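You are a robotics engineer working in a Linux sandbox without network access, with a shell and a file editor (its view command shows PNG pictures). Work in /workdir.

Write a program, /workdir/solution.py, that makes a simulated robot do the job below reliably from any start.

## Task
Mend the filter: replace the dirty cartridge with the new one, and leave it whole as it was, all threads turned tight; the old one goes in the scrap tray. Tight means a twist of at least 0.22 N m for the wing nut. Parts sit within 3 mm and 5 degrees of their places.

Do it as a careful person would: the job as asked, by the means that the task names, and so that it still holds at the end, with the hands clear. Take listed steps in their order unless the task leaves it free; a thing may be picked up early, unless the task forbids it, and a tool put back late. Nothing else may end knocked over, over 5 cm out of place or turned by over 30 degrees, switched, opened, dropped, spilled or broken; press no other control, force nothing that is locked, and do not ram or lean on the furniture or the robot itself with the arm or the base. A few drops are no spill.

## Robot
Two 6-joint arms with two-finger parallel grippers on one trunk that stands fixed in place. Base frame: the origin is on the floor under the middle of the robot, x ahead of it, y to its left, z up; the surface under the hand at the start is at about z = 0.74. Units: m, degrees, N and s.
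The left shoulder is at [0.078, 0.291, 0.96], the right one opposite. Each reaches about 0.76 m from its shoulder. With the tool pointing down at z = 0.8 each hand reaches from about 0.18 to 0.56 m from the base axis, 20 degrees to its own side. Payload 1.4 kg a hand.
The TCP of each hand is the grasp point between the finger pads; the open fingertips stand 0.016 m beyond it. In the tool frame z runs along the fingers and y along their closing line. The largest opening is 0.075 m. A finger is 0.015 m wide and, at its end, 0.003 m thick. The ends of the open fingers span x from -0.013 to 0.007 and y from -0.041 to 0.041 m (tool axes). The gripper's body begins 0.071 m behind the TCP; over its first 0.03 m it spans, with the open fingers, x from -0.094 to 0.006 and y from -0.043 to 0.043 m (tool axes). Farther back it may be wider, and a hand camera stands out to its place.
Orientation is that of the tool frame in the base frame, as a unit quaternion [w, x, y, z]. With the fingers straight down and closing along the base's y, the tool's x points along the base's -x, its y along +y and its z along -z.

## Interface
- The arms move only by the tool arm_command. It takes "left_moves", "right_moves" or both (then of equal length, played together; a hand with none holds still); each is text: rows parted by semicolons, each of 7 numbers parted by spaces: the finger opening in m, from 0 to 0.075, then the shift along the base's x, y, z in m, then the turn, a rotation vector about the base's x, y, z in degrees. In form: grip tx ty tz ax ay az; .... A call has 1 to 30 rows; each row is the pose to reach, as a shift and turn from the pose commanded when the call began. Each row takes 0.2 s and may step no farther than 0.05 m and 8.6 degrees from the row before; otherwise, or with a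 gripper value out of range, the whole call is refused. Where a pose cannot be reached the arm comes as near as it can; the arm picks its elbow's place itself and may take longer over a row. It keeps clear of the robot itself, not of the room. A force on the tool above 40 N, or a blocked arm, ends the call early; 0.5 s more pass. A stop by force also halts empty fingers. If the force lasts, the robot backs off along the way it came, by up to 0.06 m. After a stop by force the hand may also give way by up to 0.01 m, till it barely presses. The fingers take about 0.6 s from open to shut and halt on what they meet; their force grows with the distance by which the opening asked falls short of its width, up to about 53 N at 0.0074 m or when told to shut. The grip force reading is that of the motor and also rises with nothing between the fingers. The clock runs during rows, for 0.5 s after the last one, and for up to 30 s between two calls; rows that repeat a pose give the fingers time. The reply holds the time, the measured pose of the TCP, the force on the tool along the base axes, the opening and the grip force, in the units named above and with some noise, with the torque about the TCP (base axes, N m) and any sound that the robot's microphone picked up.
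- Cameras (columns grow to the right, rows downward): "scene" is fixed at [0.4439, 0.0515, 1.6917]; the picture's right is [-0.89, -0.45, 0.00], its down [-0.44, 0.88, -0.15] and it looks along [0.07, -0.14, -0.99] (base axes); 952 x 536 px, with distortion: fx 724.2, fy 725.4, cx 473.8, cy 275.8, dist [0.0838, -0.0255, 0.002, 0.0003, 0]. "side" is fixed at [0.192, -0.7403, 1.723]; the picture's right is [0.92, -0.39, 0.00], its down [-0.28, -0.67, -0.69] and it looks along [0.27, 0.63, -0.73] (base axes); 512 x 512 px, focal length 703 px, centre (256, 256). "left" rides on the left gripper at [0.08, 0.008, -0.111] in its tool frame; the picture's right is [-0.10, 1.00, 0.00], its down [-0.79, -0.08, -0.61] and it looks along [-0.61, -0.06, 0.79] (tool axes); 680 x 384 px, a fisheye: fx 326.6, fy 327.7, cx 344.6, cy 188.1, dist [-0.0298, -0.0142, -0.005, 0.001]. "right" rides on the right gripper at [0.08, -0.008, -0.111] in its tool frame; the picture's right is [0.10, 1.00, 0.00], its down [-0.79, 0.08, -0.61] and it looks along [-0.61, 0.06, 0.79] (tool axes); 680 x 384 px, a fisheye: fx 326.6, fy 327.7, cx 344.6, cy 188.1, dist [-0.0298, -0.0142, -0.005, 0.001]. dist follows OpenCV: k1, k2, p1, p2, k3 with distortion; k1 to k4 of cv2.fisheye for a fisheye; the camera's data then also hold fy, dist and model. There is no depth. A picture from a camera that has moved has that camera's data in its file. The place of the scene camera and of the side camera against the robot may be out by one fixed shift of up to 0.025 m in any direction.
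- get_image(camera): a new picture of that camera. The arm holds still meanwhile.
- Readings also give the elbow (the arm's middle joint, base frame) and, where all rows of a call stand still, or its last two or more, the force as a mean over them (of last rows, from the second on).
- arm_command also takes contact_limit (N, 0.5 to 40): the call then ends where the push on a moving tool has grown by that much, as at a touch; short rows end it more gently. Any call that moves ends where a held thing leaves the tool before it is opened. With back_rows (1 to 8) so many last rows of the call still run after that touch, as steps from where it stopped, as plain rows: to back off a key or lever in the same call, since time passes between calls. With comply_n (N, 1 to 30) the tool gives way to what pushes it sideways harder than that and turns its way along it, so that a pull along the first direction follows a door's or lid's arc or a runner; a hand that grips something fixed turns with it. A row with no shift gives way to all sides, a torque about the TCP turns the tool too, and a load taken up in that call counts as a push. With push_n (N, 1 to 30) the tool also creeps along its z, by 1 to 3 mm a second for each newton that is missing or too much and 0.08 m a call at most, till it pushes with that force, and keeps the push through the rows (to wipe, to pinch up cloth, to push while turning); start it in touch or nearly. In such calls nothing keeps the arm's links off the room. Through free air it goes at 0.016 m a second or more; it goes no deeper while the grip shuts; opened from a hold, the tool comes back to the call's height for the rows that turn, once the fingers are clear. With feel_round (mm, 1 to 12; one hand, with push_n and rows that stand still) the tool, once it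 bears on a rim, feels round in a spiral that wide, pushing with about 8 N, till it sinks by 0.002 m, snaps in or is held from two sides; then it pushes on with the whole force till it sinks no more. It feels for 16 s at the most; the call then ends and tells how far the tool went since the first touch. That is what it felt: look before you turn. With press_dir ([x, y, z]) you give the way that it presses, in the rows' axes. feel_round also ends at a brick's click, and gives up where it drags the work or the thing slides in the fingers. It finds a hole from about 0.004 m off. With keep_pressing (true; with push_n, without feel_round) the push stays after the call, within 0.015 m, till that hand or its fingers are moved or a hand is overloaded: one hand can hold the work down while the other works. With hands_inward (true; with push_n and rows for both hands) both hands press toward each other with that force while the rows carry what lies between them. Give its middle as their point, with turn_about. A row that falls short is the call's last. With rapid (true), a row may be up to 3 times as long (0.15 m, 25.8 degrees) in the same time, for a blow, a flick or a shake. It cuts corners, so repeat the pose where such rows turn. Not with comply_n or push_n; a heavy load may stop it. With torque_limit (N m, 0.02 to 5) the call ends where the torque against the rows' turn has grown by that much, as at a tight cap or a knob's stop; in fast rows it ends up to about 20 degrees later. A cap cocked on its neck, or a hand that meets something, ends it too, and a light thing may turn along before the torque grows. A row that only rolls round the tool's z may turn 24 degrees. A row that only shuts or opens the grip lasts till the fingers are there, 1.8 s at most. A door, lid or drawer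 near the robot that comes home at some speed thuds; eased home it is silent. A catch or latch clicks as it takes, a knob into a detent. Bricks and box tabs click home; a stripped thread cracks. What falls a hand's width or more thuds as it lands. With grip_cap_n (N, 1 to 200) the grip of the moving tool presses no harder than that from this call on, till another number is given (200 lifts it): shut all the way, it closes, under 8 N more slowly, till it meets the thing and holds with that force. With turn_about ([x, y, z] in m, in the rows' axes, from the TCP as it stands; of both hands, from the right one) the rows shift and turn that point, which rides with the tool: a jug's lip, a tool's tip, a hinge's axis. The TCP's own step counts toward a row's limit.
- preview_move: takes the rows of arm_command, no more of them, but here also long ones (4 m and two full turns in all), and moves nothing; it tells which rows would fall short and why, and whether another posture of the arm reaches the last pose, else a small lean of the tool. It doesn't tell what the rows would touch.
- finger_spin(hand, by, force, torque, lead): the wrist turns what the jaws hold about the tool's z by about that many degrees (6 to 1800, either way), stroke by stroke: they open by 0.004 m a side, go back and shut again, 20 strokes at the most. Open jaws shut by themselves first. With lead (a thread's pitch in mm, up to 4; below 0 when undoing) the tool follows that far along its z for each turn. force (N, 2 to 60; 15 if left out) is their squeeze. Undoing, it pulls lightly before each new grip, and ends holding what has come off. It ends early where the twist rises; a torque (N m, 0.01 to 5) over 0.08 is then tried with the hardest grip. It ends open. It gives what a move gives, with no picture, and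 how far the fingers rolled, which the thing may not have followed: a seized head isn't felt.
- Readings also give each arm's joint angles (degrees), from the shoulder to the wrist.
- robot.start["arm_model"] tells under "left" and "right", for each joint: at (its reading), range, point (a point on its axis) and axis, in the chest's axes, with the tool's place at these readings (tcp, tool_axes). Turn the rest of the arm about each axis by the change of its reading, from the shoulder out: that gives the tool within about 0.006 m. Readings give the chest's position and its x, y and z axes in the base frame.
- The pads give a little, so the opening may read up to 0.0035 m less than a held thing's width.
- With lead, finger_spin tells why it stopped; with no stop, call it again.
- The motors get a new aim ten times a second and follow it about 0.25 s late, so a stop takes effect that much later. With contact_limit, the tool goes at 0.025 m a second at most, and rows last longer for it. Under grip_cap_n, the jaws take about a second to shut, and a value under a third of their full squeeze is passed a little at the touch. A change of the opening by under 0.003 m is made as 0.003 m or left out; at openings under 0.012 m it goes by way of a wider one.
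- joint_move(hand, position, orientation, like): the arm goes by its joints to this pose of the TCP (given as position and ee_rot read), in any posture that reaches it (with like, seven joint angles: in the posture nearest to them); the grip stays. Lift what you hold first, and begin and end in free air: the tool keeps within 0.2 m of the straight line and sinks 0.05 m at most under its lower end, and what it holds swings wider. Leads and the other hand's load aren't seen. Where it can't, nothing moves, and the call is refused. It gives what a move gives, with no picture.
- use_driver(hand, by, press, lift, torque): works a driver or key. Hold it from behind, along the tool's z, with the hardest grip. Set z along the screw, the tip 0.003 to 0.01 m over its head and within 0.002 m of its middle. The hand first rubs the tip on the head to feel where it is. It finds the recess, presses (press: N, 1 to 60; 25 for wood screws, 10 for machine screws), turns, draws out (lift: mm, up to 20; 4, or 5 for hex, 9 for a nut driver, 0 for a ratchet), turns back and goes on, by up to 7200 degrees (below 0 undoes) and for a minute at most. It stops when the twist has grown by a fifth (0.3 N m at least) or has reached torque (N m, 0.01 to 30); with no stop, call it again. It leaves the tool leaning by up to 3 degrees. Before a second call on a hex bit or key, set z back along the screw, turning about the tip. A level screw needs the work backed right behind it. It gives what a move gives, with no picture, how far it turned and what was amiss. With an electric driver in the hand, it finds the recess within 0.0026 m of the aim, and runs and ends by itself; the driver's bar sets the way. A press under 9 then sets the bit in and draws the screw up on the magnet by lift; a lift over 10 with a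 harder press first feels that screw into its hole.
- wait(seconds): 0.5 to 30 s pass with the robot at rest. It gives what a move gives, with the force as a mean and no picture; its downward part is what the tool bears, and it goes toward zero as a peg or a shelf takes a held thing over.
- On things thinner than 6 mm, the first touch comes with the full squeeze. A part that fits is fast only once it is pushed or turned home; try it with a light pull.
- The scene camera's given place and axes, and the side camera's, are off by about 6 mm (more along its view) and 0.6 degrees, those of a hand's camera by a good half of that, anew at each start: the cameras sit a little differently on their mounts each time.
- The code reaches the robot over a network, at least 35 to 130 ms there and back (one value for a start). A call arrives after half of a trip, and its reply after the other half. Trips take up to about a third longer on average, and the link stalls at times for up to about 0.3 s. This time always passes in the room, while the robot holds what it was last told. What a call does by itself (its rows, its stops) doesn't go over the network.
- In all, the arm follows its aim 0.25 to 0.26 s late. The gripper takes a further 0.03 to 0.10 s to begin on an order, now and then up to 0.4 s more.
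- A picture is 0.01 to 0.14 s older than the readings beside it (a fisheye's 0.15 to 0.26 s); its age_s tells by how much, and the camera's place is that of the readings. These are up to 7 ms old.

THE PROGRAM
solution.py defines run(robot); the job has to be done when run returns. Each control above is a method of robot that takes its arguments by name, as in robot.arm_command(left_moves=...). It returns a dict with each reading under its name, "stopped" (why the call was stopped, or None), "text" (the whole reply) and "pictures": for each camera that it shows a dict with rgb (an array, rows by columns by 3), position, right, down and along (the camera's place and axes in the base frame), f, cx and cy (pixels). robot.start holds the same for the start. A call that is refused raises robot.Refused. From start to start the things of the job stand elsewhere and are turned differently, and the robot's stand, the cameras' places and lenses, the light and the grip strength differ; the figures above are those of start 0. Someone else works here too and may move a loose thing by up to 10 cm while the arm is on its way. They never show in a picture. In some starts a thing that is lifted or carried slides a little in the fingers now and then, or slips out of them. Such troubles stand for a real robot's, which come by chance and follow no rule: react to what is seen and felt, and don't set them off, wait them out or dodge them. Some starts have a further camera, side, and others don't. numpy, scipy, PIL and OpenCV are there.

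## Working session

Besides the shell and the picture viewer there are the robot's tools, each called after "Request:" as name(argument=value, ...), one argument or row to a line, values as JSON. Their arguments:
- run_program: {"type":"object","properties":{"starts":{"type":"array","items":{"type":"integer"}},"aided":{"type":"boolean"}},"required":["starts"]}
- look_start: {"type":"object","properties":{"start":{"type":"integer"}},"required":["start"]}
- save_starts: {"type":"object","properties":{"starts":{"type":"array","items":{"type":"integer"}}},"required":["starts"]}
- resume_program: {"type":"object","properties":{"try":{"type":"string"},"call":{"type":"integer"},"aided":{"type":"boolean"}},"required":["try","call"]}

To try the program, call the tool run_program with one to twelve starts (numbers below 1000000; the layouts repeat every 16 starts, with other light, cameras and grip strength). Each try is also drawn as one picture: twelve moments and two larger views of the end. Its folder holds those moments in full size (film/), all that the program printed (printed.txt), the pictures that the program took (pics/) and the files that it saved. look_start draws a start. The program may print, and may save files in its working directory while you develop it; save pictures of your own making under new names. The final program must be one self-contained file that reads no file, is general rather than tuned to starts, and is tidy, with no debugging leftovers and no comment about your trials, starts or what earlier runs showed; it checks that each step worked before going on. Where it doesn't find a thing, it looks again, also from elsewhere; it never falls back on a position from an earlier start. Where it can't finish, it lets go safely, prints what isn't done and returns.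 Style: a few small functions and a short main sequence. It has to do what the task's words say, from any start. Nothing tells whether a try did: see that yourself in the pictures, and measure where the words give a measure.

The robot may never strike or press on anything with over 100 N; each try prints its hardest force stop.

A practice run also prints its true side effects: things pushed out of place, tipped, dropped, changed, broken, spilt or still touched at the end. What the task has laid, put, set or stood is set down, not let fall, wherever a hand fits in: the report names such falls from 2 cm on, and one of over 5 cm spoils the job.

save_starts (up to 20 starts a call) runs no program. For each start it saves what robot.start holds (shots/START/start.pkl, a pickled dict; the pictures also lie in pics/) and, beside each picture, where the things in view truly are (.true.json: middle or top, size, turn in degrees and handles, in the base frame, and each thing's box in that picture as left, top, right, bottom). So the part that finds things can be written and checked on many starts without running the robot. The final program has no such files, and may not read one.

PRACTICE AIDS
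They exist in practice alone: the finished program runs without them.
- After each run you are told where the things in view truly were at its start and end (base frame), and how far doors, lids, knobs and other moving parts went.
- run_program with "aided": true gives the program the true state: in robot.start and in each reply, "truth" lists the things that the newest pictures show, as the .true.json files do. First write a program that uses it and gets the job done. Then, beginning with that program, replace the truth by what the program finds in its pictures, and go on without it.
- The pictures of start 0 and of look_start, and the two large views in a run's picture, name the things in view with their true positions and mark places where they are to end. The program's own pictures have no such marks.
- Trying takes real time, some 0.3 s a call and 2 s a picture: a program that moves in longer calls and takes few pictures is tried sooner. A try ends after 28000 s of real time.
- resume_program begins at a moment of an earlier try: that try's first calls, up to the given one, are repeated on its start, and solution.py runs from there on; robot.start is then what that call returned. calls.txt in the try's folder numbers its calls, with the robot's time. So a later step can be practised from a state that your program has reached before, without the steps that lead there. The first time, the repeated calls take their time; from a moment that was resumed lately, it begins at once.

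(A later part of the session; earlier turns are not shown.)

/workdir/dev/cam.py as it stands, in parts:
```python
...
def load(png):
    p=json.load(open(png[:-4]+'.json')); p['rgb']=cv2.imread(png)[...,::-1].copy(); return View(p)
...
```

```bash
cd /workdir/dev; cat core.py
```

```text
import cv2
import numpy as np
from scipy import ndimage
from scipy.spatial import ConvexHull
from scipy.spatial.transform import Rotation

inv = np.linalg.inv
MM = 0.001
TABLE_Z = 0.74
OPEN = 0.075


class Trouble(Exception):
    """A step did not work."""


# ---------------------------------------------------------------- poses

def pose(position=(0, 0, 0), turn=(0, 0, 0)):
    """4x4 pose from a position and a rotation vector (radians) or matrix."""
    m = np.eye(4)
    turn = np.array(turn, float)
    m[:3, :3] = cv2.Rodrigues(turn)[0] if turn.ndim == 1 else turn
    m[:3, 3] = position
    return m


def nudge(x):
    return pose(x[:3], x[3:6])


def turn_of(m):
    return Rotation.from_matrix(m[:3, :3]).as_rotvec()


def gap(a, b):
    """Shift and turn that take pose a to pose b."""
    return np.r_[b[:3, 3] - a[:3, 3], turn_of(b @ inv(a))]


def shifted(m, d):
    """Pose m moved by a shift and turned about its own origin."""
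    return pose(m[:3, 3] + d[:3], pose(turn=d[3:])[:3, :3] @ m[:3, :3])


def apply(m, points):
    return np.asarray(points) @ m[:3, :3].T + m[:3, 3]


def upright(position, yaw=0.0):
    return pose(position, (0, 0, np.radians(yaw)))


def raised(m, dz):
    return pose((0, 0, dz)) @ m


def grasp(height, pitch):
    """Tool pose, leaning by pitch, that holds an upright axis at this height."""
    lean = pose((0, 0, height), (0, np.radians(180 - pitch), 0))
    return lean @ pose((0.003, 0, -0.003))


# ---------------------------------------------------------------- shapes

def lathe(profile, centre=(0, 0), n=40):
    """Corners of a round body from (radius, height) pairs in mm."""
    a = np.arange(n) * 2 * np.pi / n
    return MM * np.vstack([np.c_[centre[0] + r * np.cos(a), centre[1] + r * np.sin(a), np.full(n, z)]
                           for r, z in profile])


def prism(corners, z0, z1):
    """Corners of a prism that is symmetric in x and y, from one quadrant in mm."""
    return MM * np.array([[a * x, b * y, z] for x, y in corners
                          for a in (-1, 1) for b in (-1, 1) for z in (z0, z1)])


def placed(m, solids):
    return [(apply(m, corners), colour, sign) for corners, colour, sign in solids]


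def fingers(opening):
    tip = MM * np.array([[6.4, 0, 16.8], [-4.2, 0, 16.8], [6.4, 2.8, 16.8], [-4.2, 2.8, 16.8],
                         [-13.1, 0, 8], [6.9, 0.6, -12], [-29.2, 0.6, -12], [6.9, 7.5, -12]])
    return [((tip + [0, opening / 2, 0]) * [1, s, 1], "grey", -1) for s in (-1, 1)]


BASE = ([(prism([(50.3, 84.1)], 0, 6.2), "blue", 1),
         (prism([(41.1, 21.9), (18.7, 57.6), (12.5, 61.8)], 6.2, 21.7), "blue", -1)]
        + [(lathe([(8.3, 6.2), (8.3, 7.4), (6.1, 11.6)], (a * 39, b * 72), 16), "blue", -1)
           for a in (-1, 1) for b in (-1, 1)]
        + [(lathe([(4.5, 28.3), (4.5, 33.7)], (0, b * 50.2), 16), "red", 1) for b in (-1, 1)])
COVER = [(lathe([(32.1, 0), (32.1, 54), (30.1, 63.2), (26.7, 67.2)]), "red", 1),
         (lathe([(12.6, 67.2), (12.6, 80.8)]), "red", 1)]
CARTRIDGE = [(lathe([(22.5, 4), (22.5, 40)]), "yellow", 1), (lathe([(23.5, 40.2), (23.5, 44)]), "yellow", -1),
             (lathe([(12.3, 44.2)]), "grey", -1)]
SPRING = [(lathe(profile), "any", 1) for profile in ([(11.7, -0.3), (11.9, 18)], [(11.9, 18)], [(4.4, 17.8)])]
WING = [(8, 2.8), (16.6, 5.7), (19.8, 16.1), (18, 19.4), (12.2, 20), (7.8, 12.1)]
NUT = ([(lathe([(9.1, 0), (7.2, 12.1)], n=24), "yellow", 1), (lathe([(4.3, 12.1)], n=24), "grey", -1)]
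       + [(MM * np.array([[x, s * y, z] for y, z in WING for x in (-1.8, 1.8)]), "yellow", 1) for s in (-1, 1)])


# ---------------------------------------------------------------- pictures

def blur(image, sigma):
    return cv2.GaussianBlur(image, (0, 0), sigma)


class View:
    """One picture with its lens, its pose and its colour channels."""
    LEAST = {"blue": 0.08, "red": 0.11, "yellow": 0.11, "orange": 0.27}

    def __init__(self, picture):
        axes = np.array([picture["right"], picture["down"], picture["along"]]).T
        self.pose = pose(picture["position"], Rotation.from_matrix(axes).as_matrix())
        self.focal = np.array([picture["f"], picture.get("fy", picture["f"])])
        self.centre = np.array([picture["cx"], picture["cy"]])
        self.fisheye = picture.get("model") == "fisheye"
        self.dist = np.array(picture.get("dist", np.zeros(5)), float)
        rgb = picture["rgb"].astype(np.float32)
        total = rgb.sum(2) + 1
        plain = (total > 150) & (rgb.max(2) < 245) & (np.ptp(rgb, axis=2) < 0.09 * total)
        if plain.sum() > 1000:
            rgb *= 110 / np.median(total[plain]) / np.median(rgb[plain] / total[plain, None], axis=0)
        self.rgb, self.total = rgb, blur(rgb.sum(2), 1) + 15
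        r, g, b = np.moveaxis(rgb, -1, 0)
        warm, sunny = np.maximum(r - g, 0), np.maximum(g - b, 0)
        self.channel = {"blue": np.maximum(b - r, 0), "red": np.maximum(warm - sunny, 0),
                        "yellow": np.maximum(sunny - 0.5 * warm, 0), "orange": np.minimum(warm, 3 * sunny),
                        "grey": rgb.mean(2), "any": rgb}
        self.mask = {colour: blur(self.channel[colour], 0.8) > least * self.total
                     for colour, least in self.LEAST.items()}
        contrast = np.sqrt(blur(np.sum((blur(rgb, 0.8) - blur(rgb, 2)) ** 2, 2), 2))
        self.mask["any"] = contrast > 0.016 * blur(self.total, 4)

    def lens(self, points):
        """Pixels of points given in the camera's frame."""
        x, y, z = np.moveaxis(points, -1, 0)
        k = self.dist
        if self.fisheye:
            r = np.hypot(x, y) + 1e-12
            t = np.arctan2(r, z)
            gain = t * np.polyval([k[3], k[2], k[1], k[0], 1], t * t) / r
            u, v = x * gain, y * gain
        else:
            x, y = x / z, y / z
            r2 = np.minimum(x * x + y * y, 1.5)
            gain = np.polyval([k[4], k[1], k[0], 1], r2)
            u = x * gain + 2 * k[2] * x * y + k[3] * (r2 + 2 * x * x)
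            v = y * gain + k[2] * (r2 + 2 * y * y) + 2 * k[3] * x * y
        return np.stack([u, v], -1) * self.focal + self.centre

    def outline(self, corners):
        """Points along a convex body's outline: blend of corners, pixel, outward normal."""
        middle = corners.mean(0) / np.linalg.norm(corners.mean(0))
        across = np.cross(middle, [0, 1, 0])
        flat = np.c_[corners @ across, corners @ np.cross(middle, across)]
        first = ConvexHull(flat / np.maximum(corners @ middle, 1e-3)[:, None]).vertices
        second = np.roll(first, -1)
        length = np.linalg.norm(self.lens(corners[first]) - self.lens(corners[second]), axis=1) + 1e-9
        start = np.r_[0, np.cumsum(length)]
        along = np.linspace(0, start[-1], int(np.clip(start[-1] / 2, 4, 600)) + 2)[1:-1]
        i = np.searchsorted(start, along) - 1
        first, second, t = first[i], second[i], ((along - start[i]) / length[i])[:, None]

        def blend(c, ahead=0.0):
            return self.lens(c[first] * (1 - t - ahead) + c[second] * (t + ahead))

        pixels = blend(corners)
        normal = (blend(corners, 0.01) - pixels)[:, ::-1] * [1, -1]
        normal /= np.linalg.norm(normal, axis=1)[:, None] + 1e-12
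        return blend, pixels, normal * np.sign(np.sum(normal * (pixels - pixels.mean(0))))

    def edges(self, colour, sign, pixels, normal, reach):
        """Distance along each normal to the colour's edge, and whether there is one."""
        reach = min(reach, 3) if colour == "any" else reach
        steps = np.arange(-reach - 3, reach + 3.01, 0.5)
        where = (pixels[:, None] + steps[None, :, None] * normal[:, None]).astype(np.float32)
        value, total = (cv2.remap(image, where[..., 0], where[..., 1], cv2.INTER_LINEAR, borderValue=np.nan)
                        for image in (self.channel[colour], self.total))
        slope = np.nan_to_num(2 * ndimage.gaussian_filter1d(value, 2, axis=1, order=1))
        slope = np.linalg.norm(slope, axis=2) if colour == "any" else -sign * slope
        row, k = np.arange(len(slope)), slope[:, 6:-6].argmax(1) + 6
        a, b, c = slope[row, k - 1], slope[row, k], slope[row, k + 1]
        found = (b > 2) & (b >= a) & (b >= c) & np.isfinite(total).all(1)
        if colour in self.LEAST:
            inner, outer = ((value / total)[row, k + s * sign] for s in (-6, 6))
            found &= (inner > self.LEAST[colour]) & (outer < 0.45 * inner)
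        return steps[k] + 0.25 * (a - c) / np.minimum(a - 2 * b + c, -1e-6), found

    def offset(self, solids, reach):
        """Shift in pixels that best lays the solids (camera frame) over their colours."""
        label = np.zeros(self.total.shape, np.uint8)
        colours = sorted({colour for _, colour, _ in solids})
        for corners, colour, sign in solids:
            area = np.round(self.outline(corners)[1]).astype(np.int32)
            cv2.fillPoly(label, [area], (colours.index(colour) + 1) * (sign > 0))
        score = sum(cv2.matchTemplate(np.pad(self.mask[colour] * np.float32(2) - 1, reach),
                                      (label == i + 1).astype(np.float32), cv2.TM_CCORR)
                    for i, colour in enumerate(colours))
        return np.array(np.unravel_index(score.argmax(), score.shape))[::-1] - reach

    def from_above(self, mask, height, centre, half, step=0.002):
        """The mask laid on a level plane, and the place of each of its cells."""
        ticks = np.arange(-half, half, step)
        x, y = np.meshgrid(centre[0] + ticks, centre[1] + ticks)
        points = np.dstack([x, y, np.full_like(x, height)])
        where = self.lens(apply(inv(self.pose), points)).astype(np.float32)
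        return cv2.remap(mask.astype(np.float32), where[..., 0], where[..., 1], cv2.INTER_LINEAR), points


def fit(view, model, cov, reaches=(10, 6, 4, 2, 2), offset=None):
    """Parameters, near zero within cov, that lay the outlines of model(x) on the picture's edges.

    Returns them with their covariance and the share of the outline that found its edge.
    """
    x, prior = np.zeros(len(cov)), inv(cov)
    for reach in reaches:
        varied = [model(x + 1e-5 * e) for e in np.eye(len(x))]
        slopes, misses, points = [], [], 0
        for i, (corners, colour, sign) in enumerate(model(x)):
            blend, pixels, normal = view.outline(corners)
            shift = np.zeros(2) if offset is None else offset
            miss, found = view.edges(colour, sign, pixels + shift, normal, reach)
            slope = np.array([np.sum((blend(v[i][0]) - pixels) * normal, 1) for v in varied]).T / 1e-5
            points += len(found)
            slopes.append(slope[found])
            misses.append((miss + normal @ shift)[found])
        slope, miss = np.vstack(slopes), np.concatenate(misses)
        weight = np.ones(len(miss))
        for _ in range(8):
            info = prior + slope.T @ (slope * weight[:, None]) / 2
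            step = np.linalg.solve(info, slope.T @ (weight * miss) / 2 - prior @ x)
            weight = 1 / (1 + ((miss - slope @ step) / max(1, reach / 2)) ** 2) ** 2
        x, offset = x + step, None
    return x, inv(info), weight.sum() / points


def match(view, solids, guesses, cov):
    """The pose near one of the guesses that fits the picture best, and the share of outline that agrees."""
    def attempt(guess):
        x, _, share = fit(view, lambda x: placed(inv(view.pose) @ guess @ nudge(x), solids), cov, (8, 4, 2, 2))
        return guess @ nudge(x), share

    return max(map(attempt, guesses), key=lambda result: result[1], default=(None, 0))


def spread(*pairs):
    """Diagonal covariance from (standard deviation, count) pairs."""
    return np.diag(np.concatenate([np.full(n, s * s) for s, n in pairs]))


def rectangles(view, mask, height, centre, half):
    """Centre, long side, short side and yaw of the short side of each patch of a mask."""
    plan, points = view.from_above(mask, height, centre, half)
    label, count = ndimage.label(ndimage.binary_closing(plan > 0.5, iterations=2))
    for i in range(1, count + 1):
        middle, (a, b), angle = cv2.minAreaRect(points[label == i][:, :2].astype(np.float32))
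        yield np.array(middle), max(a, b), min(a, b), (angle + (90 if a > b else 0) + 90) % 180 - 90


def find_plate(view):
    for middle, long, short, yaw in rectangles(view, view.mask["blue"], TABLE_Z + 0.005, (0.45, 0), 0.5):
        if abs(long - 0.17) < 0.015 and abs(short - 0.103) < 0.012:
            return upright((*middle, TABLE_Z), yaw)


# ---------------------------------------------------------------- hands

class Hand:
    """An arm that learns, from its camera, where it truly is in the filter's frame.

    Its error has 18 numbers: joint offsets, the filter's place and the camera's seat.
    """

    def __init__(self, robot, side):
        self.robot, self.side, self.grip = robot, side, OPEN
        model, chest = robot.start["arm_model"][side], np.array(robot.start["chest position"])
        used = [i for i, (low, high) in enumerate(model["range"]) if high > low]
        self.zero, self.range = (np.radians(model[key])[used] for key in ("at", "range"))
        self.points, self.axes = np.array(model["point"])[used] + chest, np.array(model["axis"])[used]
        self.axes /= np.linalg.norm(self.axes, axis=1)[:, None]
        self.tool = pose(chest + model["tcp"], Rotation.from_matrix(np.array(model["tool_axes"]).T).as_matrix())
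        self.joints = self.zero
        self.note(robot.start)
        self.aim = self.joints
        self.seat = inv(self.chain(self.joints)[0]) @ View(robot.start["pictures"][side]).pose
        self.site = np.eye(4)
        self.error = np.zeros(18)
        self.cov = spread((0.012, 3), (0.06, 1), (0.025, 2), (0.03, 3), (0.006, 2), (0.05, 1),
                          (0.0025, 2), (0.005, 1), (0.006, 3))

    def chain(self, joints):
        """Tool pose in the base frame at these joint angles, and its Jacobian."""
        m, points, axes = np.eye(4), [], []
        for point, axis, angle in zip(self.points, self.axes, joints - self.zero):
            points.append(apply(m, point))
            axes.append(m[:3, :3] @ axis)
            m = m @ pose(point, axis * angle) @ pose(-point)
        m = m @ self.tool
        return m, np.vstack([np.cross(axes, m[:3, 3] - points).T, np.transpose(axes)])

    def solve(self, target, joints):
        """Joint angles for a tool pose in the base frame, and how far they miss it."""
        scale = np.array([1, 1, 1, 0.2, 0.2, 0.2])
        for _ in range(40):
            m, jacobian = self.chain(joints)
            miss, jacobian = gap(m, target) * scale, jacobian * scale[:, None]
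            if np.linalg.norm(miss) < 1e-5:
                break
            step = np.linalg.solve(jacobian.T @ jacobian + 1e-5 * np.eye(6), jacobian.T @ miss)
            joints = np.clip(joints + np.clip(step, -0.3, 0.3), self.range[:, 0] - 0.1, self.range[:, 1] + 0.1)
        return joints, np.linalg.norm(miss)

    def note(self, reply):
        self.reply = reply
        w, *v = self.reading("ee_rot")
        self.joints = self.solve(pose(self.reading("position"), Rotation.from_quat([*v, w]).as_matrix()),
                                 self.joints)[0]
        return reply

    def reading(self, name):
        return np.array(self.reply[f"{self.side}_{name}"])

    def frame(self, error):
        """The base frame, seen from the filter's."""
        return nudge(error[6:12]) @ inv(self.site)

    def where(self, error=None):
        error = self.error if error is None else error
        return self.frame(error) @ self.chain(self.joints + error[:6])[0]

    def camera(self, error):
        return self.where(error) @ self.seat @ nudge(error[12:])

    def heading(self, position):
        """Yaw, in the filter's frame, from the shoulder to a place."""
        d = np.array(position[:2]) - apply(self.frame(self.error), self.points[0])[:2]
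        return np.degrees(np.arctan2(d[1], d[0]))

    def look(self, landmarks=BASE, first=False, empty=True):
        """Take a picture, and learn from the landmarks and fingertips in it."""
        view = View(self.robot.get_image(camera=self.side)["pictures"][self.side])
        self.joints = self.solve(view.pose @ inv(self.seat), self.joints)[0]
        tips = fingers(self.reading("opening")) if empty and not first else []

        def model(x):
            error = self.error + x
            return placed(inv(self.camera(error)), landmarks) + placed(inv(self.seat @ nudge(error[12:])), tips)

        cov = self.cov + spread((0.0012, 6), (0.0004, 3), (0, 9))
        offset = view.offset(model(np.zeros(18)), 90) if first else None
        x, cov, view.support = fit(view, model, cov, (14, 10, 6, 4, 2, 2), offset)
        self.error, self.cov = self.error + x, cov
        view.pose = self.camera(self.error)
        return view

    def joints_for(self, target, joints):
        true, miss = self.solve(inv(self.frame(self.error)) @ target, joints + self.error[:6])
        if miss > 0.002:
            raise Trouble(f"the {self.side} hand does not reach {target[:3, 3].round(3)}")
        return true - self.error[:6]

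    def send(self, path, **options):
        """Play a list of joint aims as rows."""
        start = self.chain(self.aim)[0]
        rows = [gap(start, self.chain(q)[0]) * [1, 1, 1, *np.degrees([1, 1, 1])] for q in path]
        text = ";".join(" ".join(f"{v:.5f}" for v in (self.grip, *row)) for row in rows)
        self.note(self.robot.arm_command(**{f"{self.side}_moves": text}, **options))
        short = np.linalg.norm(gap(self.chain(path[-1])[0], self.chain(self.joints)[0])[:3]) > 0.03
        stopped = self.reply["stopped"] or short
        self.aim = self.joints if stopped else path[-1]
        return stopped

    def move(self, target, step=0.025, angle=6.0, **options):
        start, joints = self.where(), self.joints
        d = gap(start, target)
        n = int(np.ceil(max(np.linalg.norm(d[:3]) / step, np.degrees(np.linalg.norm(d[3:])) / angle, 1)))
        path = [joints := self.joints_for(shifted(start, d * k / n), joints) for k in range(1, n + 1)]
        for i in range(0, n, 29):
            stopped = self.send(path[i:i + 29] + path[i:i + 29][-1:], **options)
            if stopped:
                return stopped

    def settle(self, target, within=0.0008, tries=6):
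        """Move, then make up for what friction and sag leave."""
        self.move(target)
        for _ in range(tries):
            miss = gap(self.where(), target)
            if np.linalg.norm(miss[:3]) < within and np.linalg.norm(miss[3:]) < 0.012:
                break
            self.send([self.aim + 0.7 * (self.joints_for(target, self.joints) - self.joints)] * 2)

    def lower(self, target, steer=0.0):
        """Sink to the target, steering till it is `steer` below; end where something bears the hand."""
        self.move(raised(target, gap(target, self.where())[2] - 0.006))
        stalled = 0
        while stalled < 0.006 and (left := gap(target, self.where())[2]) > 0.0007:
            step = min(np.clip(abs(left - steer) / 3, 0.002, 0.005), left + 0.0005)
            goal = raised(target, left - step) if left > steer else raised(self.where(), -step)
            if self.send([self.aim + 0.8 * (self.joints_for(goal, self.joints) - self.joints)] * 2):
                break
            stalled = stalled + step if left - gap(target, self.where())[2] < 0.2 * step else 0
            TRACE(self, target, stalled)

    def set_grip(self, opening, **options):
        self.grip = opening
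        return self.send([self.aim] * 2, **options)
```

```bash
cd /workdir/dev; cat job.py; echo ------; cat dbg.py; echo ------; cat exp.py; echo -----; cat mk.sh; ls; ls ../runs
```

```text
# ---------------------------------------------------------------- parts

STUD_TIP = 0.126
CLEAR = 0.142


class Part:
    """Sizes in mm: seat and entry are the heights of its foot when fitted and when it first needs guiding."""

    def __init__(self, name, solids, width, height, hold, seat, entry, pitch=28, yaws=(0,)):
        self.name, self.solids, self.pitch, self.yaws = name, solids, pitch, yaws
        self.width, self.height, self.hold, self.seat, self.entry = MM * np.array([width, height, hold, seat, entry])
        self.at, self.in_hand = upright((0, 0, self.seat)), None


def yaw_of(m):
    """Yaw of a part or a tool, by its y axis."""
    return np.degrees(np.arctan2(-m[0, 1], m[1, 1]))


def stand_off(hand, place, height, pitch, turn=0.0):
    """Tool pose from which the hand's camera has a clear view of a place."""
    tool = grasp(height, pitch)
    x, _, z = (tool @ hand.seat)[:3, 3]
    back = x + (z - place[2]) * np.tan(np.radians(pitch + 22))
    return upright((*place[:2], 0), hand.heading(place) + turn) @ pose((-back, 0, 0)) @ tool


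def travel(hand, target, below=0.02):
    """Go over everything to the target, with this much hanging below the grasp point."""
    here = hand.where()
    stops = [raised(m, max(CLEAR + below - m[2, 3], 0)) for m in (here, target)]
    for stop in (stops if np.linalg.norm(gap(here, target)[:2]) > 0.02 else []) + [target]:
        if np.linalg.norm(gap(hand.where(), stop)) > 0.004 and hand.move(stop):
            raise Trouble(f"the {hand.side} hand was stopped on its way")


def spot(view, part, near, half):
    """Where the part stands on the table in this picture, or None."""
    colour = part.solids[0][1]
    ticks = np.arange(-2, 3) * part.width / 8
    guesses = [upright((x + dx, y + dy, 0), yaw)
               for (x, y), long, short, _ in rectangles(view, view.mask[colour], part.height / 2, near, half)
               if 0.6 * part.width < long < 1.5 * part.width + 2 * part.height and short < 1.5 * part.width + 0.01
               for dx in ticks for dy in ticks for yaw in part.yaws]
    found, share = match(view, part.solids, guesses, spread((0.008, 2), (0.0005, 1), (0.005, 2), (0.3, 1)))
    NOTE('spot', part, view, found, share, len(guesses))
    return found if share > 0.35 else None


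def check_hold(hand, part):
    """See how the part lies in the fingers now."""
    if abs(hand.reading("opening") - part.width) > 0.004:
        raise Trouble(f"the {part.name} is not in the fingers")
    view = hand.look(empty=False)
    guesses = [raised(hand.where(), dz) @ pose((dx, 0, 0), (0, tilt, 0))
               for dz in (-0.006, -0.003, 0, 0.002) for dx in (-0.002, 0, 0.002) for tilt in (-0.15, 0, 0.15)]
    cov = np.diag(np.square([0.002, 0.0007, 0.002, 0.02, 0.08, 0.03]))
    tool, share = match(view, placed(part.in_hand, part.solids), guesses, cov)
    NOTE('hold', part, view, tool @ part.in_hand, share, gap(hand.where(), tool))
    if share > 0.3:
        part.in_hand = inv(hand.where()) @ tool @ part.in_hand
    return view


def grip_pose(hand, part):
    yaw = hand.heading(part.at[:3, 3])
    if len(part.yaws) > 1:
        yaw += (yaw_of(part.at) - yaw + 90) % 180 - 90
    return upright(part.at[:3, 3], yaw) @ grasp(part.hold, part.pitch)


def pick(hand, part):
    hand.set_grip(min(part.width + 0.03, OPEN))
    place = part.at[:3, 3]
    travel(hand, stand_off(hand, place, 0.18, 15))
    part.at = spot(hand.look(), part, place, 0.15)
    travel(hand, raised(grip_pose(hand, part), part.height - part.hold + 0.035))
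    part.at = spot(hand.look(), part, part.at[:3, 3], 0.06)
    hand.lower(grip_pose(hand, part))
    part.in_hand = inv(hand.where()) @ upright(part.at[:3, 3], yaw_of(hand.where()))
    hand.set_grip(0, grip_cap_n=40)
    print('gripped', tell(hand))
    hand.move(raised(hand.where(), 0.02))
    check_hold(hand, part)


def let_go(hand, part):
    hand.send([hand.joints] * 2)
    part.at = hand.where() @ part.in_hand
    hand.set_grip(min(part.width + 0.02, OPEN))
    hand.move(raised(hand.where(), part.height - part.hold + 0.03))


def put_on_stud(hand, part, yaw):
    def tool(foot, miss=(0, 0)):
        return upright((*miss, foot), yaw) @ inv(part.in_hand)

    travel(hand, tool(CLEAR + 0.005), part.hold)
    check_hold(hand, part)
    if part.entry < 0.1:
        hand.lower(tool(part.entry + 0.02))
        check_hold(hand, part)
    hand.lower(tool(part.seat - 0.005), part.entry - part.seat + 0.006)
    print('foot at', (hand.where() @ part.in_hand)[:3, 3] * 1000)
    check_hold(hand, part)


def see_nut(hand, nut):
    """Find the nut's height and yaw on the stud."""
    view = hand.look(BASE + placed(pose((0, 0, 0.03)), COVER))
    guesses = [upright((0, 0, nut.at[2, 3] + dz), yaw) for dz in (-0.003, 0.003) for yaw in range(0, 180, 15)]
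    found, share = match(view, NUT, guesses, spread((0.0005, 2), (0.003, 1), (0.01, 2), (0.2, 1)))
    NOTE('nut', nut, view, found, share, round(yaw_of(found)))
    nut.at = upright((0, 0, found[2, 3]), yaw_of(found))
------

# ---- development harness (not part of the final program)
import pickle, time
np.set_printoptions(precision=2,suppress=True,linewidth=200)
DBG=dict(n=0,log=[],truth={})
def overlay(view,solids,z=2):
    o=cv2.resize(np.clip(view.rgb*1.25,0,255).astype(np.uint8),None,fx=z,fy=z,interpolation=cv2.INTER_CUBIC)
    for c,col,sg in solids:
        _,uv,n=view.outline(c); d,ok=view.edges(col,sg,uv,n,2)
        for u,dd,k in zip(uv,d,ok):
            if abs(u).max()<2000: cv2.circle(o,tuple(np.round((u+.5)*z-.5).astype(int)),0,((0,255,0) if abs(dd)<0.8 else (255,255,0)) if k else (0,160,255),1)
    return o
def snap(view,solids=(),tag=''):
    DBG['n']+=1
    cv2.imwrite(f"d{DBG['n']:03d}_{tag}.jpg",overlay(view,placed(inv(view.pose),solids))[...,::-1],[1,92])
def keep(view,tag,**kw):
    DBG['log'].append(dict(tag=tag,pic=view.picture,pose=view.pose.copy(),**kw))
_vi=View.__init__
def _vinit(self,picture):
    _vi(self,picture); self.picture=picture
View.__init__=_vinit
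def truth(reply,name):
    for t in reply.get('truth',[]) or []:
        if t['name']==name: return (np.array(t['centre'])*1000).round(0).tolist(),t['yaw'],t['tilt']
def dump(): pickle.dump(DBG['log'],open('log.pkl','wb'))
class Proxy:
    def __init__(s,robot,n=0): s.r=robot; s.start=robot.start; s.Refused=robot.Refused; s.n=n; s.truth={}
    def __getattr__(s,name):
        def call(**kw):
            s.n+=1; r=getattr(s.r,name)(**kw)
            for t in r.get('truth',[]) or []: s.truth[t['name']]=t
            extra=[l for l in r['text'].split('\n') if not l.startswith(('left','right','chest','clock','taken','truth'))]
            if extra or r.get('stopped'): print('     #',s.n,name,r.get('stopped'),extra)
            return r
        return call
    def t(s,name):
        t=s.truth.get(name)
        return t and (name,(np.array(t['centre'])*1000).round(0).tolist(),t['yaw'],t['tilt'])
def checkpoint(name,L,R,**extra):
    print('CHECKPOINT',name,'call',L.robot.n)
    pickle.dump((L.robot.n,[{k:v for k,v in h.__dict__.items() if k not in('robot',)} for h in (L,R)],extra),open(f'ck_{name}.pkl','wb'))
def restore(robot,path):
    n,ds,extra=pickle.load(open(path,'rb')); robot.n=n; hs=[]
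    for d in ds:
        h=Hand.__new__(Hand); h.__dict__.update(d); h.robot=robot; hs.append(h)
    return hs[0],hs[1],extra
def tell(h): return f"open {h.reading('opening')*1000:.1f} F{h.reading('wrist_force')} T{h.reading('torque')}"
def run(robot):
    DBG["robot"]=Proxy(robot)
    try: main(DBG["robot"])
    finally: dump()
def TRACE(h,target,stalled):
    if DBG.get('trace'):
        g=gap(target,h.where()); print('      lower',g[:3]*1000,np.degrees(g[3:]),'lag %.1f'%(1000*gap(h.chain(h.aim)[0],h.chain(h.joints)[0])[2]),'st %.1f'%(stalled*1000),tell(h))
TRUE={'cartridge':'new cartridge','new cartridge':'new cartridge','spring':'filter spring','cover':'finned filter cover','wing nut':'wing nut','dirty cartridge':'dirty cartridge'}
def NOTE(tag,part,view,at,share,extra=None):
    robot=DBG['robot']; t=robot.truth.get(TRUE[part.name]); err=''
    if t and at is not None:
        c=apply(at,[0,0,part.height/2])+DBG.get('origin',[0.5,0.05,0.74]); err=f"err {(c-t['centre'])*1000} tilt {np.degrees(np.arccos(min(at[2,2],1))):.1f}/{t['tilt']}"
    if isinstance(extra,np.ndarray): extra=np.r_[extra[:3]*1000,np.degrees(extra[3:])]
    print(f'  [{robot.n}]',tag,part.name,None if at is None else at[:3,3]*1000,f'share {share:.2f} marks {getattr(view,"support",0):.2f}',err,extra)
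    snap(view,BASE+(placed(at,part.solids) if at is not None else []),f'{tag}_{part.name.split()[-1]}'); keep(view,tag,name=part.name,at=at,truth=dict(robot.truth))
------
def main(robot):
    L,R,ex=restore(robot,'/workdir/runs/011_start0/ck_nut.pkl')
    nut=Part('wing nut',NUT,38.8,20,19,111,126,22,range(0,180,30)); nut.in_hand=ex['in_hand']
    y0=L.heading((0,0)); c=y0-8; s=-1
    z=(L.where()@nut.in_hand)[2,3]
    T=lambda y,dz: upright((0,0,z+dz),y)@inv(nut.in_hand)
    for y in (y0+20,y0-10,y0-40,y0-61):
        L.move(T(y,-0.003),angle=8); print('first',gap(T(y,0),L.where())[:3]*1000,yaw_of(L.where())-y,tell(L))
    L.send([L.joints]*2); L.set_grip(0.06); nut.at=upright((0,0,z),y0-61)
    def plan():
        yaw=yaw_of(nut.at); start=c-s*62+s*((s*(yaw-c)+62)%90); tip=abs((start-yaw+90)%180-90)<45
        return start,tip,lambda y: upright(nut.at[:3,3],y)@grasp(0.0175 if tip else 0.020,22)
    for k in range(40):
        start,tip,G=plan(); L.move(raised(G(start),0.002),angle=8); see_nut(L,nut)
        start,tip,G=plan(); 
        if k%4==0: checkpoint(f'k{k}',L,R,at=nut.at)
        L.settle(G(start),within=0.0015,tries=2); L.set_grip(0,grip_cap_n=40); end=c+s*53
        print(k,'tip',tip,round(start),round(end),tell(L),robot.t('wing nut'))
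        if nut.at[2,3]>0.1125:
            L.move(G(end),angle=8); print('   end',round(yaw_of(L.where())-end,1),tell(L))
        else:
            for y in np.arange(start-5,end-1,-5):
                L.move(G(y)); lag=yaw_of(L.where())-y; tz=L.reading('torque')[2]; print('   ',round(y),round(lag,1),tell(L))
                if abs(tz)>0.9: checkpoint('tight',L,R,at=nut.at); return
        nut.at=upright(nut.at[:3,3],yaw_of(nut.at)+end-start); L.set_grip(0.06)
-----
#!/bin/bash
cd /workdir/dev; cat core.py job.py dbg.py ${1:-exp.py} > ../solution.py; python3 -m py_compile ../solution.py
__pycache__
base.py
bundle.py
calib.py
cam.py
core.py
core_v1.py
dbg.py
exp.py
fing.py
job.py
joff.py
kin.py
mk.sh
mont.py
off.py
poses.pkl
shape.pkl
track.py
002_start0
003_start0
003_start1
003_start2
005_start0
006_start0
007_start0
008_start0
009_start0
010_start0
011_start0
012_start0
```

View /workdir/runs/012_start0/film.png

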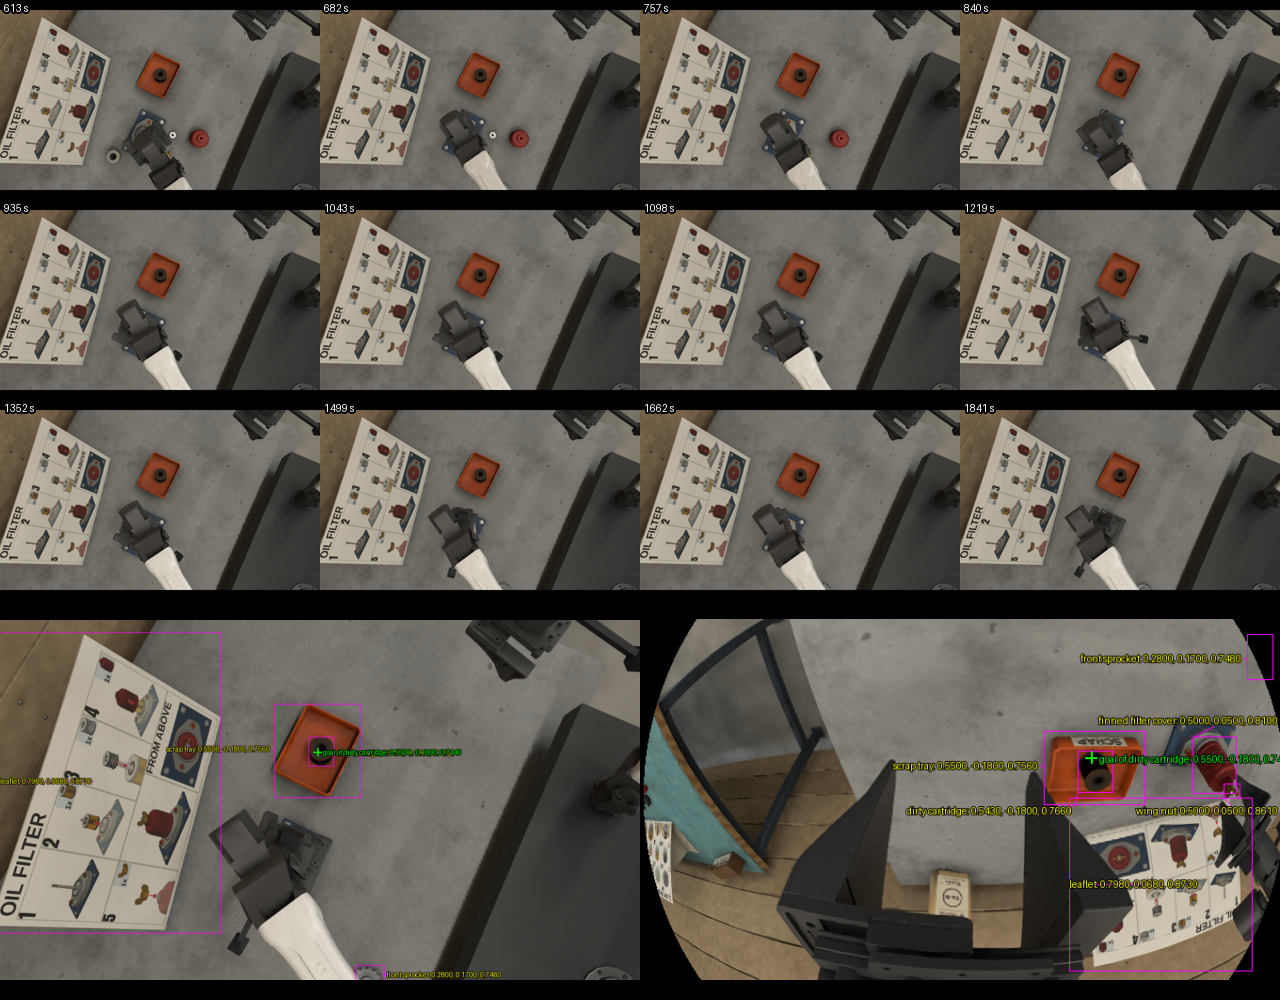

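View /workdir/start0/pics/000_scene.png

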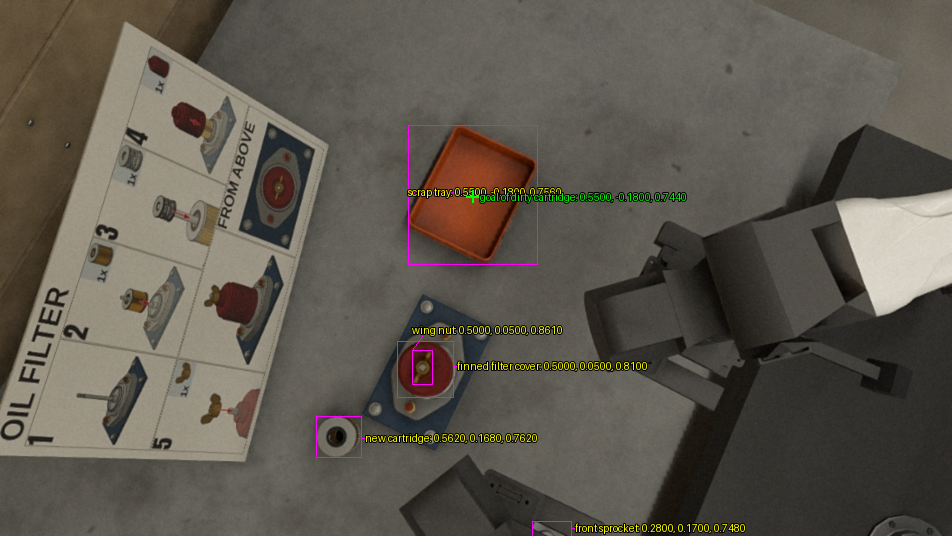

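```bash
cd /workdir; ls runs/012_start0 | head -30; tail -30 runs/012_start0/printed.txt; cat dev/off.py; cat dev/mont.py; cat shots/0/pics/*scene*.true.json | python3 -c "
import json,sys
d=json.load(sys.stdin)
for t in (d if isinstance(d,list) else d.get('things',d)): print(t)
"; nproc
```

```text
calls.txt
ck_k0.pkl
ck_k12.pkl
ck_k16.pkl
ck_k20.pkl
ck_k24.pkl
ck_k28.pkl
ck_k32.pkl
ck_k36.pkl
ck_k4.pkl
ck_k8.pkl
d001_nut_nut.jpg
d002_nut_nut.jpg
d003_nut_nut.jpg
d004_nut_nut.jpg
d005_nut_nut.jpg
d006_nut_nut.jpg
d007_nut_nut.jpg
d008_nut_nut.jpg
d009_nut_nut.jpg
d010_nut_nut.jpg
d011_nut_nut.jpg
d012_nut_nut.jpg
d013_nut_nut.jpg
d014_nut_nut.jpg
d015_nut_nut.jpg
d016_nut_nut.jpg
d017_nut_nut.jpg
d018_nut_nut.jpg
d019_nut_nut.jpg
    -55 0.0 open 3.0 F[-0.1 -1.  -3.4] T[-0.27  0.17  0.06]
    -60 0.3 open 3.0 F[-0.4 -1.5 -1.7] T[-0.23  0.14  0.08]
    -65 -0.1 open 3.0 F[ 0.  -2.5 -1.5] T[-0.17  0.21  0.04]
    -70 -0.0 open 3.0 F[-1.6 -1.4 -1.6] T[-0.21  0.25  0.08]
    -75 0.5 open 3.0 F[ 8.3 -5.8 -1. ] T[-0.35  0.36  0.13]
    -80 0.7 open 3.0 F[-1.7 -1.3 -1.1] T[-0.07  0.35  0.13]
    -85 0.8 open 3.0 F[ 5.6 -5.6 -1.7] T[-0.05  0.36  0.25]
    -90 1.1 open 3.3 F[-5.3  0.5 -2.1] T[-0.14  0.35  0.34]
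  [1322] nut wing nut [  0.44  -0.04 111.24] share 0.39 marks 0.42 err [ 0.45 -0.07  0.24] tilt 0.2/0 7
39 tip True 7 -92 open 38.5 F[-2.4  2.7 -0.5] T[-0.06 -0.02  0.01] ('wing nut', [500.0, 50.0, 861.0], 95.0, 0)
    2 2.1 open 38.5 F[ 3.1 -3.6  0.9] T[0.19 0.03 0.29]
    -3 2.6 open 38.5 F[ 0.  -1.6 -0.5] T[ 0.11 -0.04  0.4 ]
    -8 2.3 open 38.5 F[ 3.6 -3.   0.3] T[-0.11  0.02  0.3 ]
    -13 2.2 open 38.5 F[ 2.1 -1.6  0.5] T[0.15 0.04 0.29]
    -18 1.4 open 38.1 F[ 2.5 -0.9  0.2] T[0.02 0.04 0.11]
    -23 0.4 open 36.6 F[ 4.  -2.8  0.6] T[ 0.03  0.03 -0.03]
     # 1333 arm_command stopped in row 2 (left hand): the held thing left the tool; the commanded pose is now the measured one ['stopped in row 2 (left hand): the held thing left the tool; the commanded pose is now the measured one']
    -28 0.2 open 3.0 F[-1.4  1.   0.3] T[-0.01  0.1   0.02]
    -33 0.6 open 3.0 F[-4.7  2.5 -1.9] T[-0.03  0.03  0.09]
    -38 0.3 open 3.0 F[ 0.4 -1.1 -2.4] T[-0.06  0.04  0.07]
    -43 0.3 open 3.0 F[-1.7  0.8 -0.3] T[0.09 0.23 0.09]
    -48 0.5 open 3.0 F[ 2.5 -2.  -1.6] T[-0.23 -0.01  0.07]
    -53 0.5 open 3.0 F[-0.8  0.2 -3.6] T[-0.24 -0.03  0.06]
    -58 0.2 open 3.0 F[ 3.5 -1.9 -1.7] T[-0.24  0.05  0.01]
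    -63 0.2 open 3.0 F[ 0.4 -1.9 -2.3] T[-0.15  0.08  0.07]
    -68 0.0 open 3.0 F[ 1.2 -2.2 -1.2] T[-0.17  0.12  0.09]
    -73 0.3 open 3.0 F[-2.7  0.1 -2. ] T[-0.23  0.06  0.09]
    -78 0.4 open 3.0 F[ 5.  -4.6 -0.3] T[0.   0.18 0.19]
    -83 1.0 open 3.0 F[-1.4 -1.  -0.6] T[0.07 0.2  0.24]
    -88 1.5 open 3.0 F[-1.2 -1.3  0.1] T[-0.01  0.22  0.31]
# offline helpers
import pickle,sys,glob,os
exec(open('/workdir/dev/core.py').read()); exec(open('/workdir/dev/job.py').read()); exec(open('/workdir/dev/dbg.py').read())
class Fake:
    def __init__(s,k=0): s.start=pickle.load(open(f'/workdir/shots/{k}/start.pkl','rb'))
def stand(p,yaw,back,h,pitch): return upright(p,yaw)@pose((-back,0,0))@grasp(h,pitch)
def multifit(views,model,cov,reaches=(6,4,3,2,2,2)):
    x=np.zeros(len(cov)); prior=inv(cov)
    for reach in reaches:
        S,M=[],[]
        for k,view in enumerate(views):
            varied=[model(k,x+1e-5*e) for e in np.eye(len(x))]
            for i,(corners,colour,sign) in enumerate(model(k,x)):
                blend,pixels,normal=view.outline(corners)
                miss,found=view.edges(colour,sign,pixels,normal,reach)
                S.append((np.array([np.sum((blend(v[i][0])-pixels)*normal,1) for v in varied]).T/1e-5)[found]); M.append(miss[found])
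        slope,miss=np.vstack(S),np.concatenate(M); w=np.ones(len(miss))
        for _ in range(8):
            info=prior+slope.T@(slope*w[:,None])/2
            step=np.linalg.solve(info,slope.T@(w*miss)/2-prior@x)
            w=1/(1+((miss-slope@step)/max(1,reach/2))**2)**2
        x=x+step
    return x,np.sqrt(np.diag(inv(info))),np.sqrt(np.sum(w*miss**2)/w.sum()),w.sum()
def views_of(*runs):
    out=[]
    for r in runs:
        for e in pickle.load(open(glob.glob(f'/workdir/runs/{r}*')[0]+'/log.pkl','rb')):
            v=View(e['pic']); v.pose=e['pose']; v.e=e; out.append(v)
    return out
import sys,cv2,numpy as np,os
# mont.py out ncols scale [crop x0,y0,x1,y1 | -] files...
out,nc,sc,crop=sys.argv[1],int(sys.argv[2]),float(sys.argv[3]),sys.argv[4]
ims=[]
for f in sys.argv[5:]:
    im=cv2.imread(f)
    if crop!='-':
        x0,y0,x1,y1=map(int,crop.split(',')); im=im[y0:y1,x0:x1]
    im=cv2.resize(im,None,fx=sc,fy=sc,interpolation=cv2.INTER_CUBIC if sc>1 else cv2.INTER_AREA)
    cv2.putText(im,os.path.basename(f)[:-4],(3,14),0,0.5,(0,255,255),1)
    ims.append(im)
h=max(i.shape[0] for i in ims); w=max(i.shape[1] for i in ims)
ims=[cv2.copyMakeBorder(i,0,h-i.shape[0],0,w-i.shape[1],0) for i in ims]
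while len(ims)%nc: ims.append(np.zeros_like(ims[0]))
cv2.imwrite(out,np.vstack([np.hstack(ims[k:k+nc]) for k in range(0,len(ims),nc)]))
{'name': 'new cartridge', 'centre': [0.562, 0.168, 0.762], 'size': [0.047, 0.047, 0.044], 'yaw': -121.0, 'tilt': 0, 'foot_top_z': [0.74, 0.784], 'box': [316, 416, 361, 457]}
{'name': 'finned filter cover', 'centre': [0.5, 0.05, 0.81], 'size': [0.065, 0.065, 0.081], 'yaw': -90.0, 'tilt': 0, 'foot_top_z': [0.77, 0.851], 'box': [397, 341, 453, 397]}
{'name': 'wing nut', 'centre': [0.5, 0.05, 0.861], 'size': [0.04, 0.019, 0.02], 'yaw': -90.0, 'tilt': 0, 'foot_top_z': [0.851, 0.871], 'box': [412, 350, 432, 384]}
{'name': 'scrap', 'top': [0.55, -0.18, 0.744], 'size': [0.144, 0.114], 'yaw': -90.0}
{'name': 'front sprocket', 'centre': [0.28, 0.17, 0.748], 'size': [0.063, 0.062, 0.016], 'yaw': -78.0, 'tilt': 0, 'foot_top_z': [0.74, 0.756], 'box': [532, 521, 571, 544]}
{'name': 'smallest silver gear', 'centre': [0.34, 0.29, 0.749], 'size': [0.04, 0.039, 0.018], 'yaw': -94.0, 'tilt': 0, 'foot_top_z': [0.74, 0.758]}
{'name': 'scrap tray', 'centre': [0.55, -0.18, 0.756], 'size': [0.15, 0.12, 0.032], 'yaw': -90.0, 'tilt': 0, 'foot_top_z': [0.74, 0.772], 'box': [408, 125, 537, 264]}
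2
```

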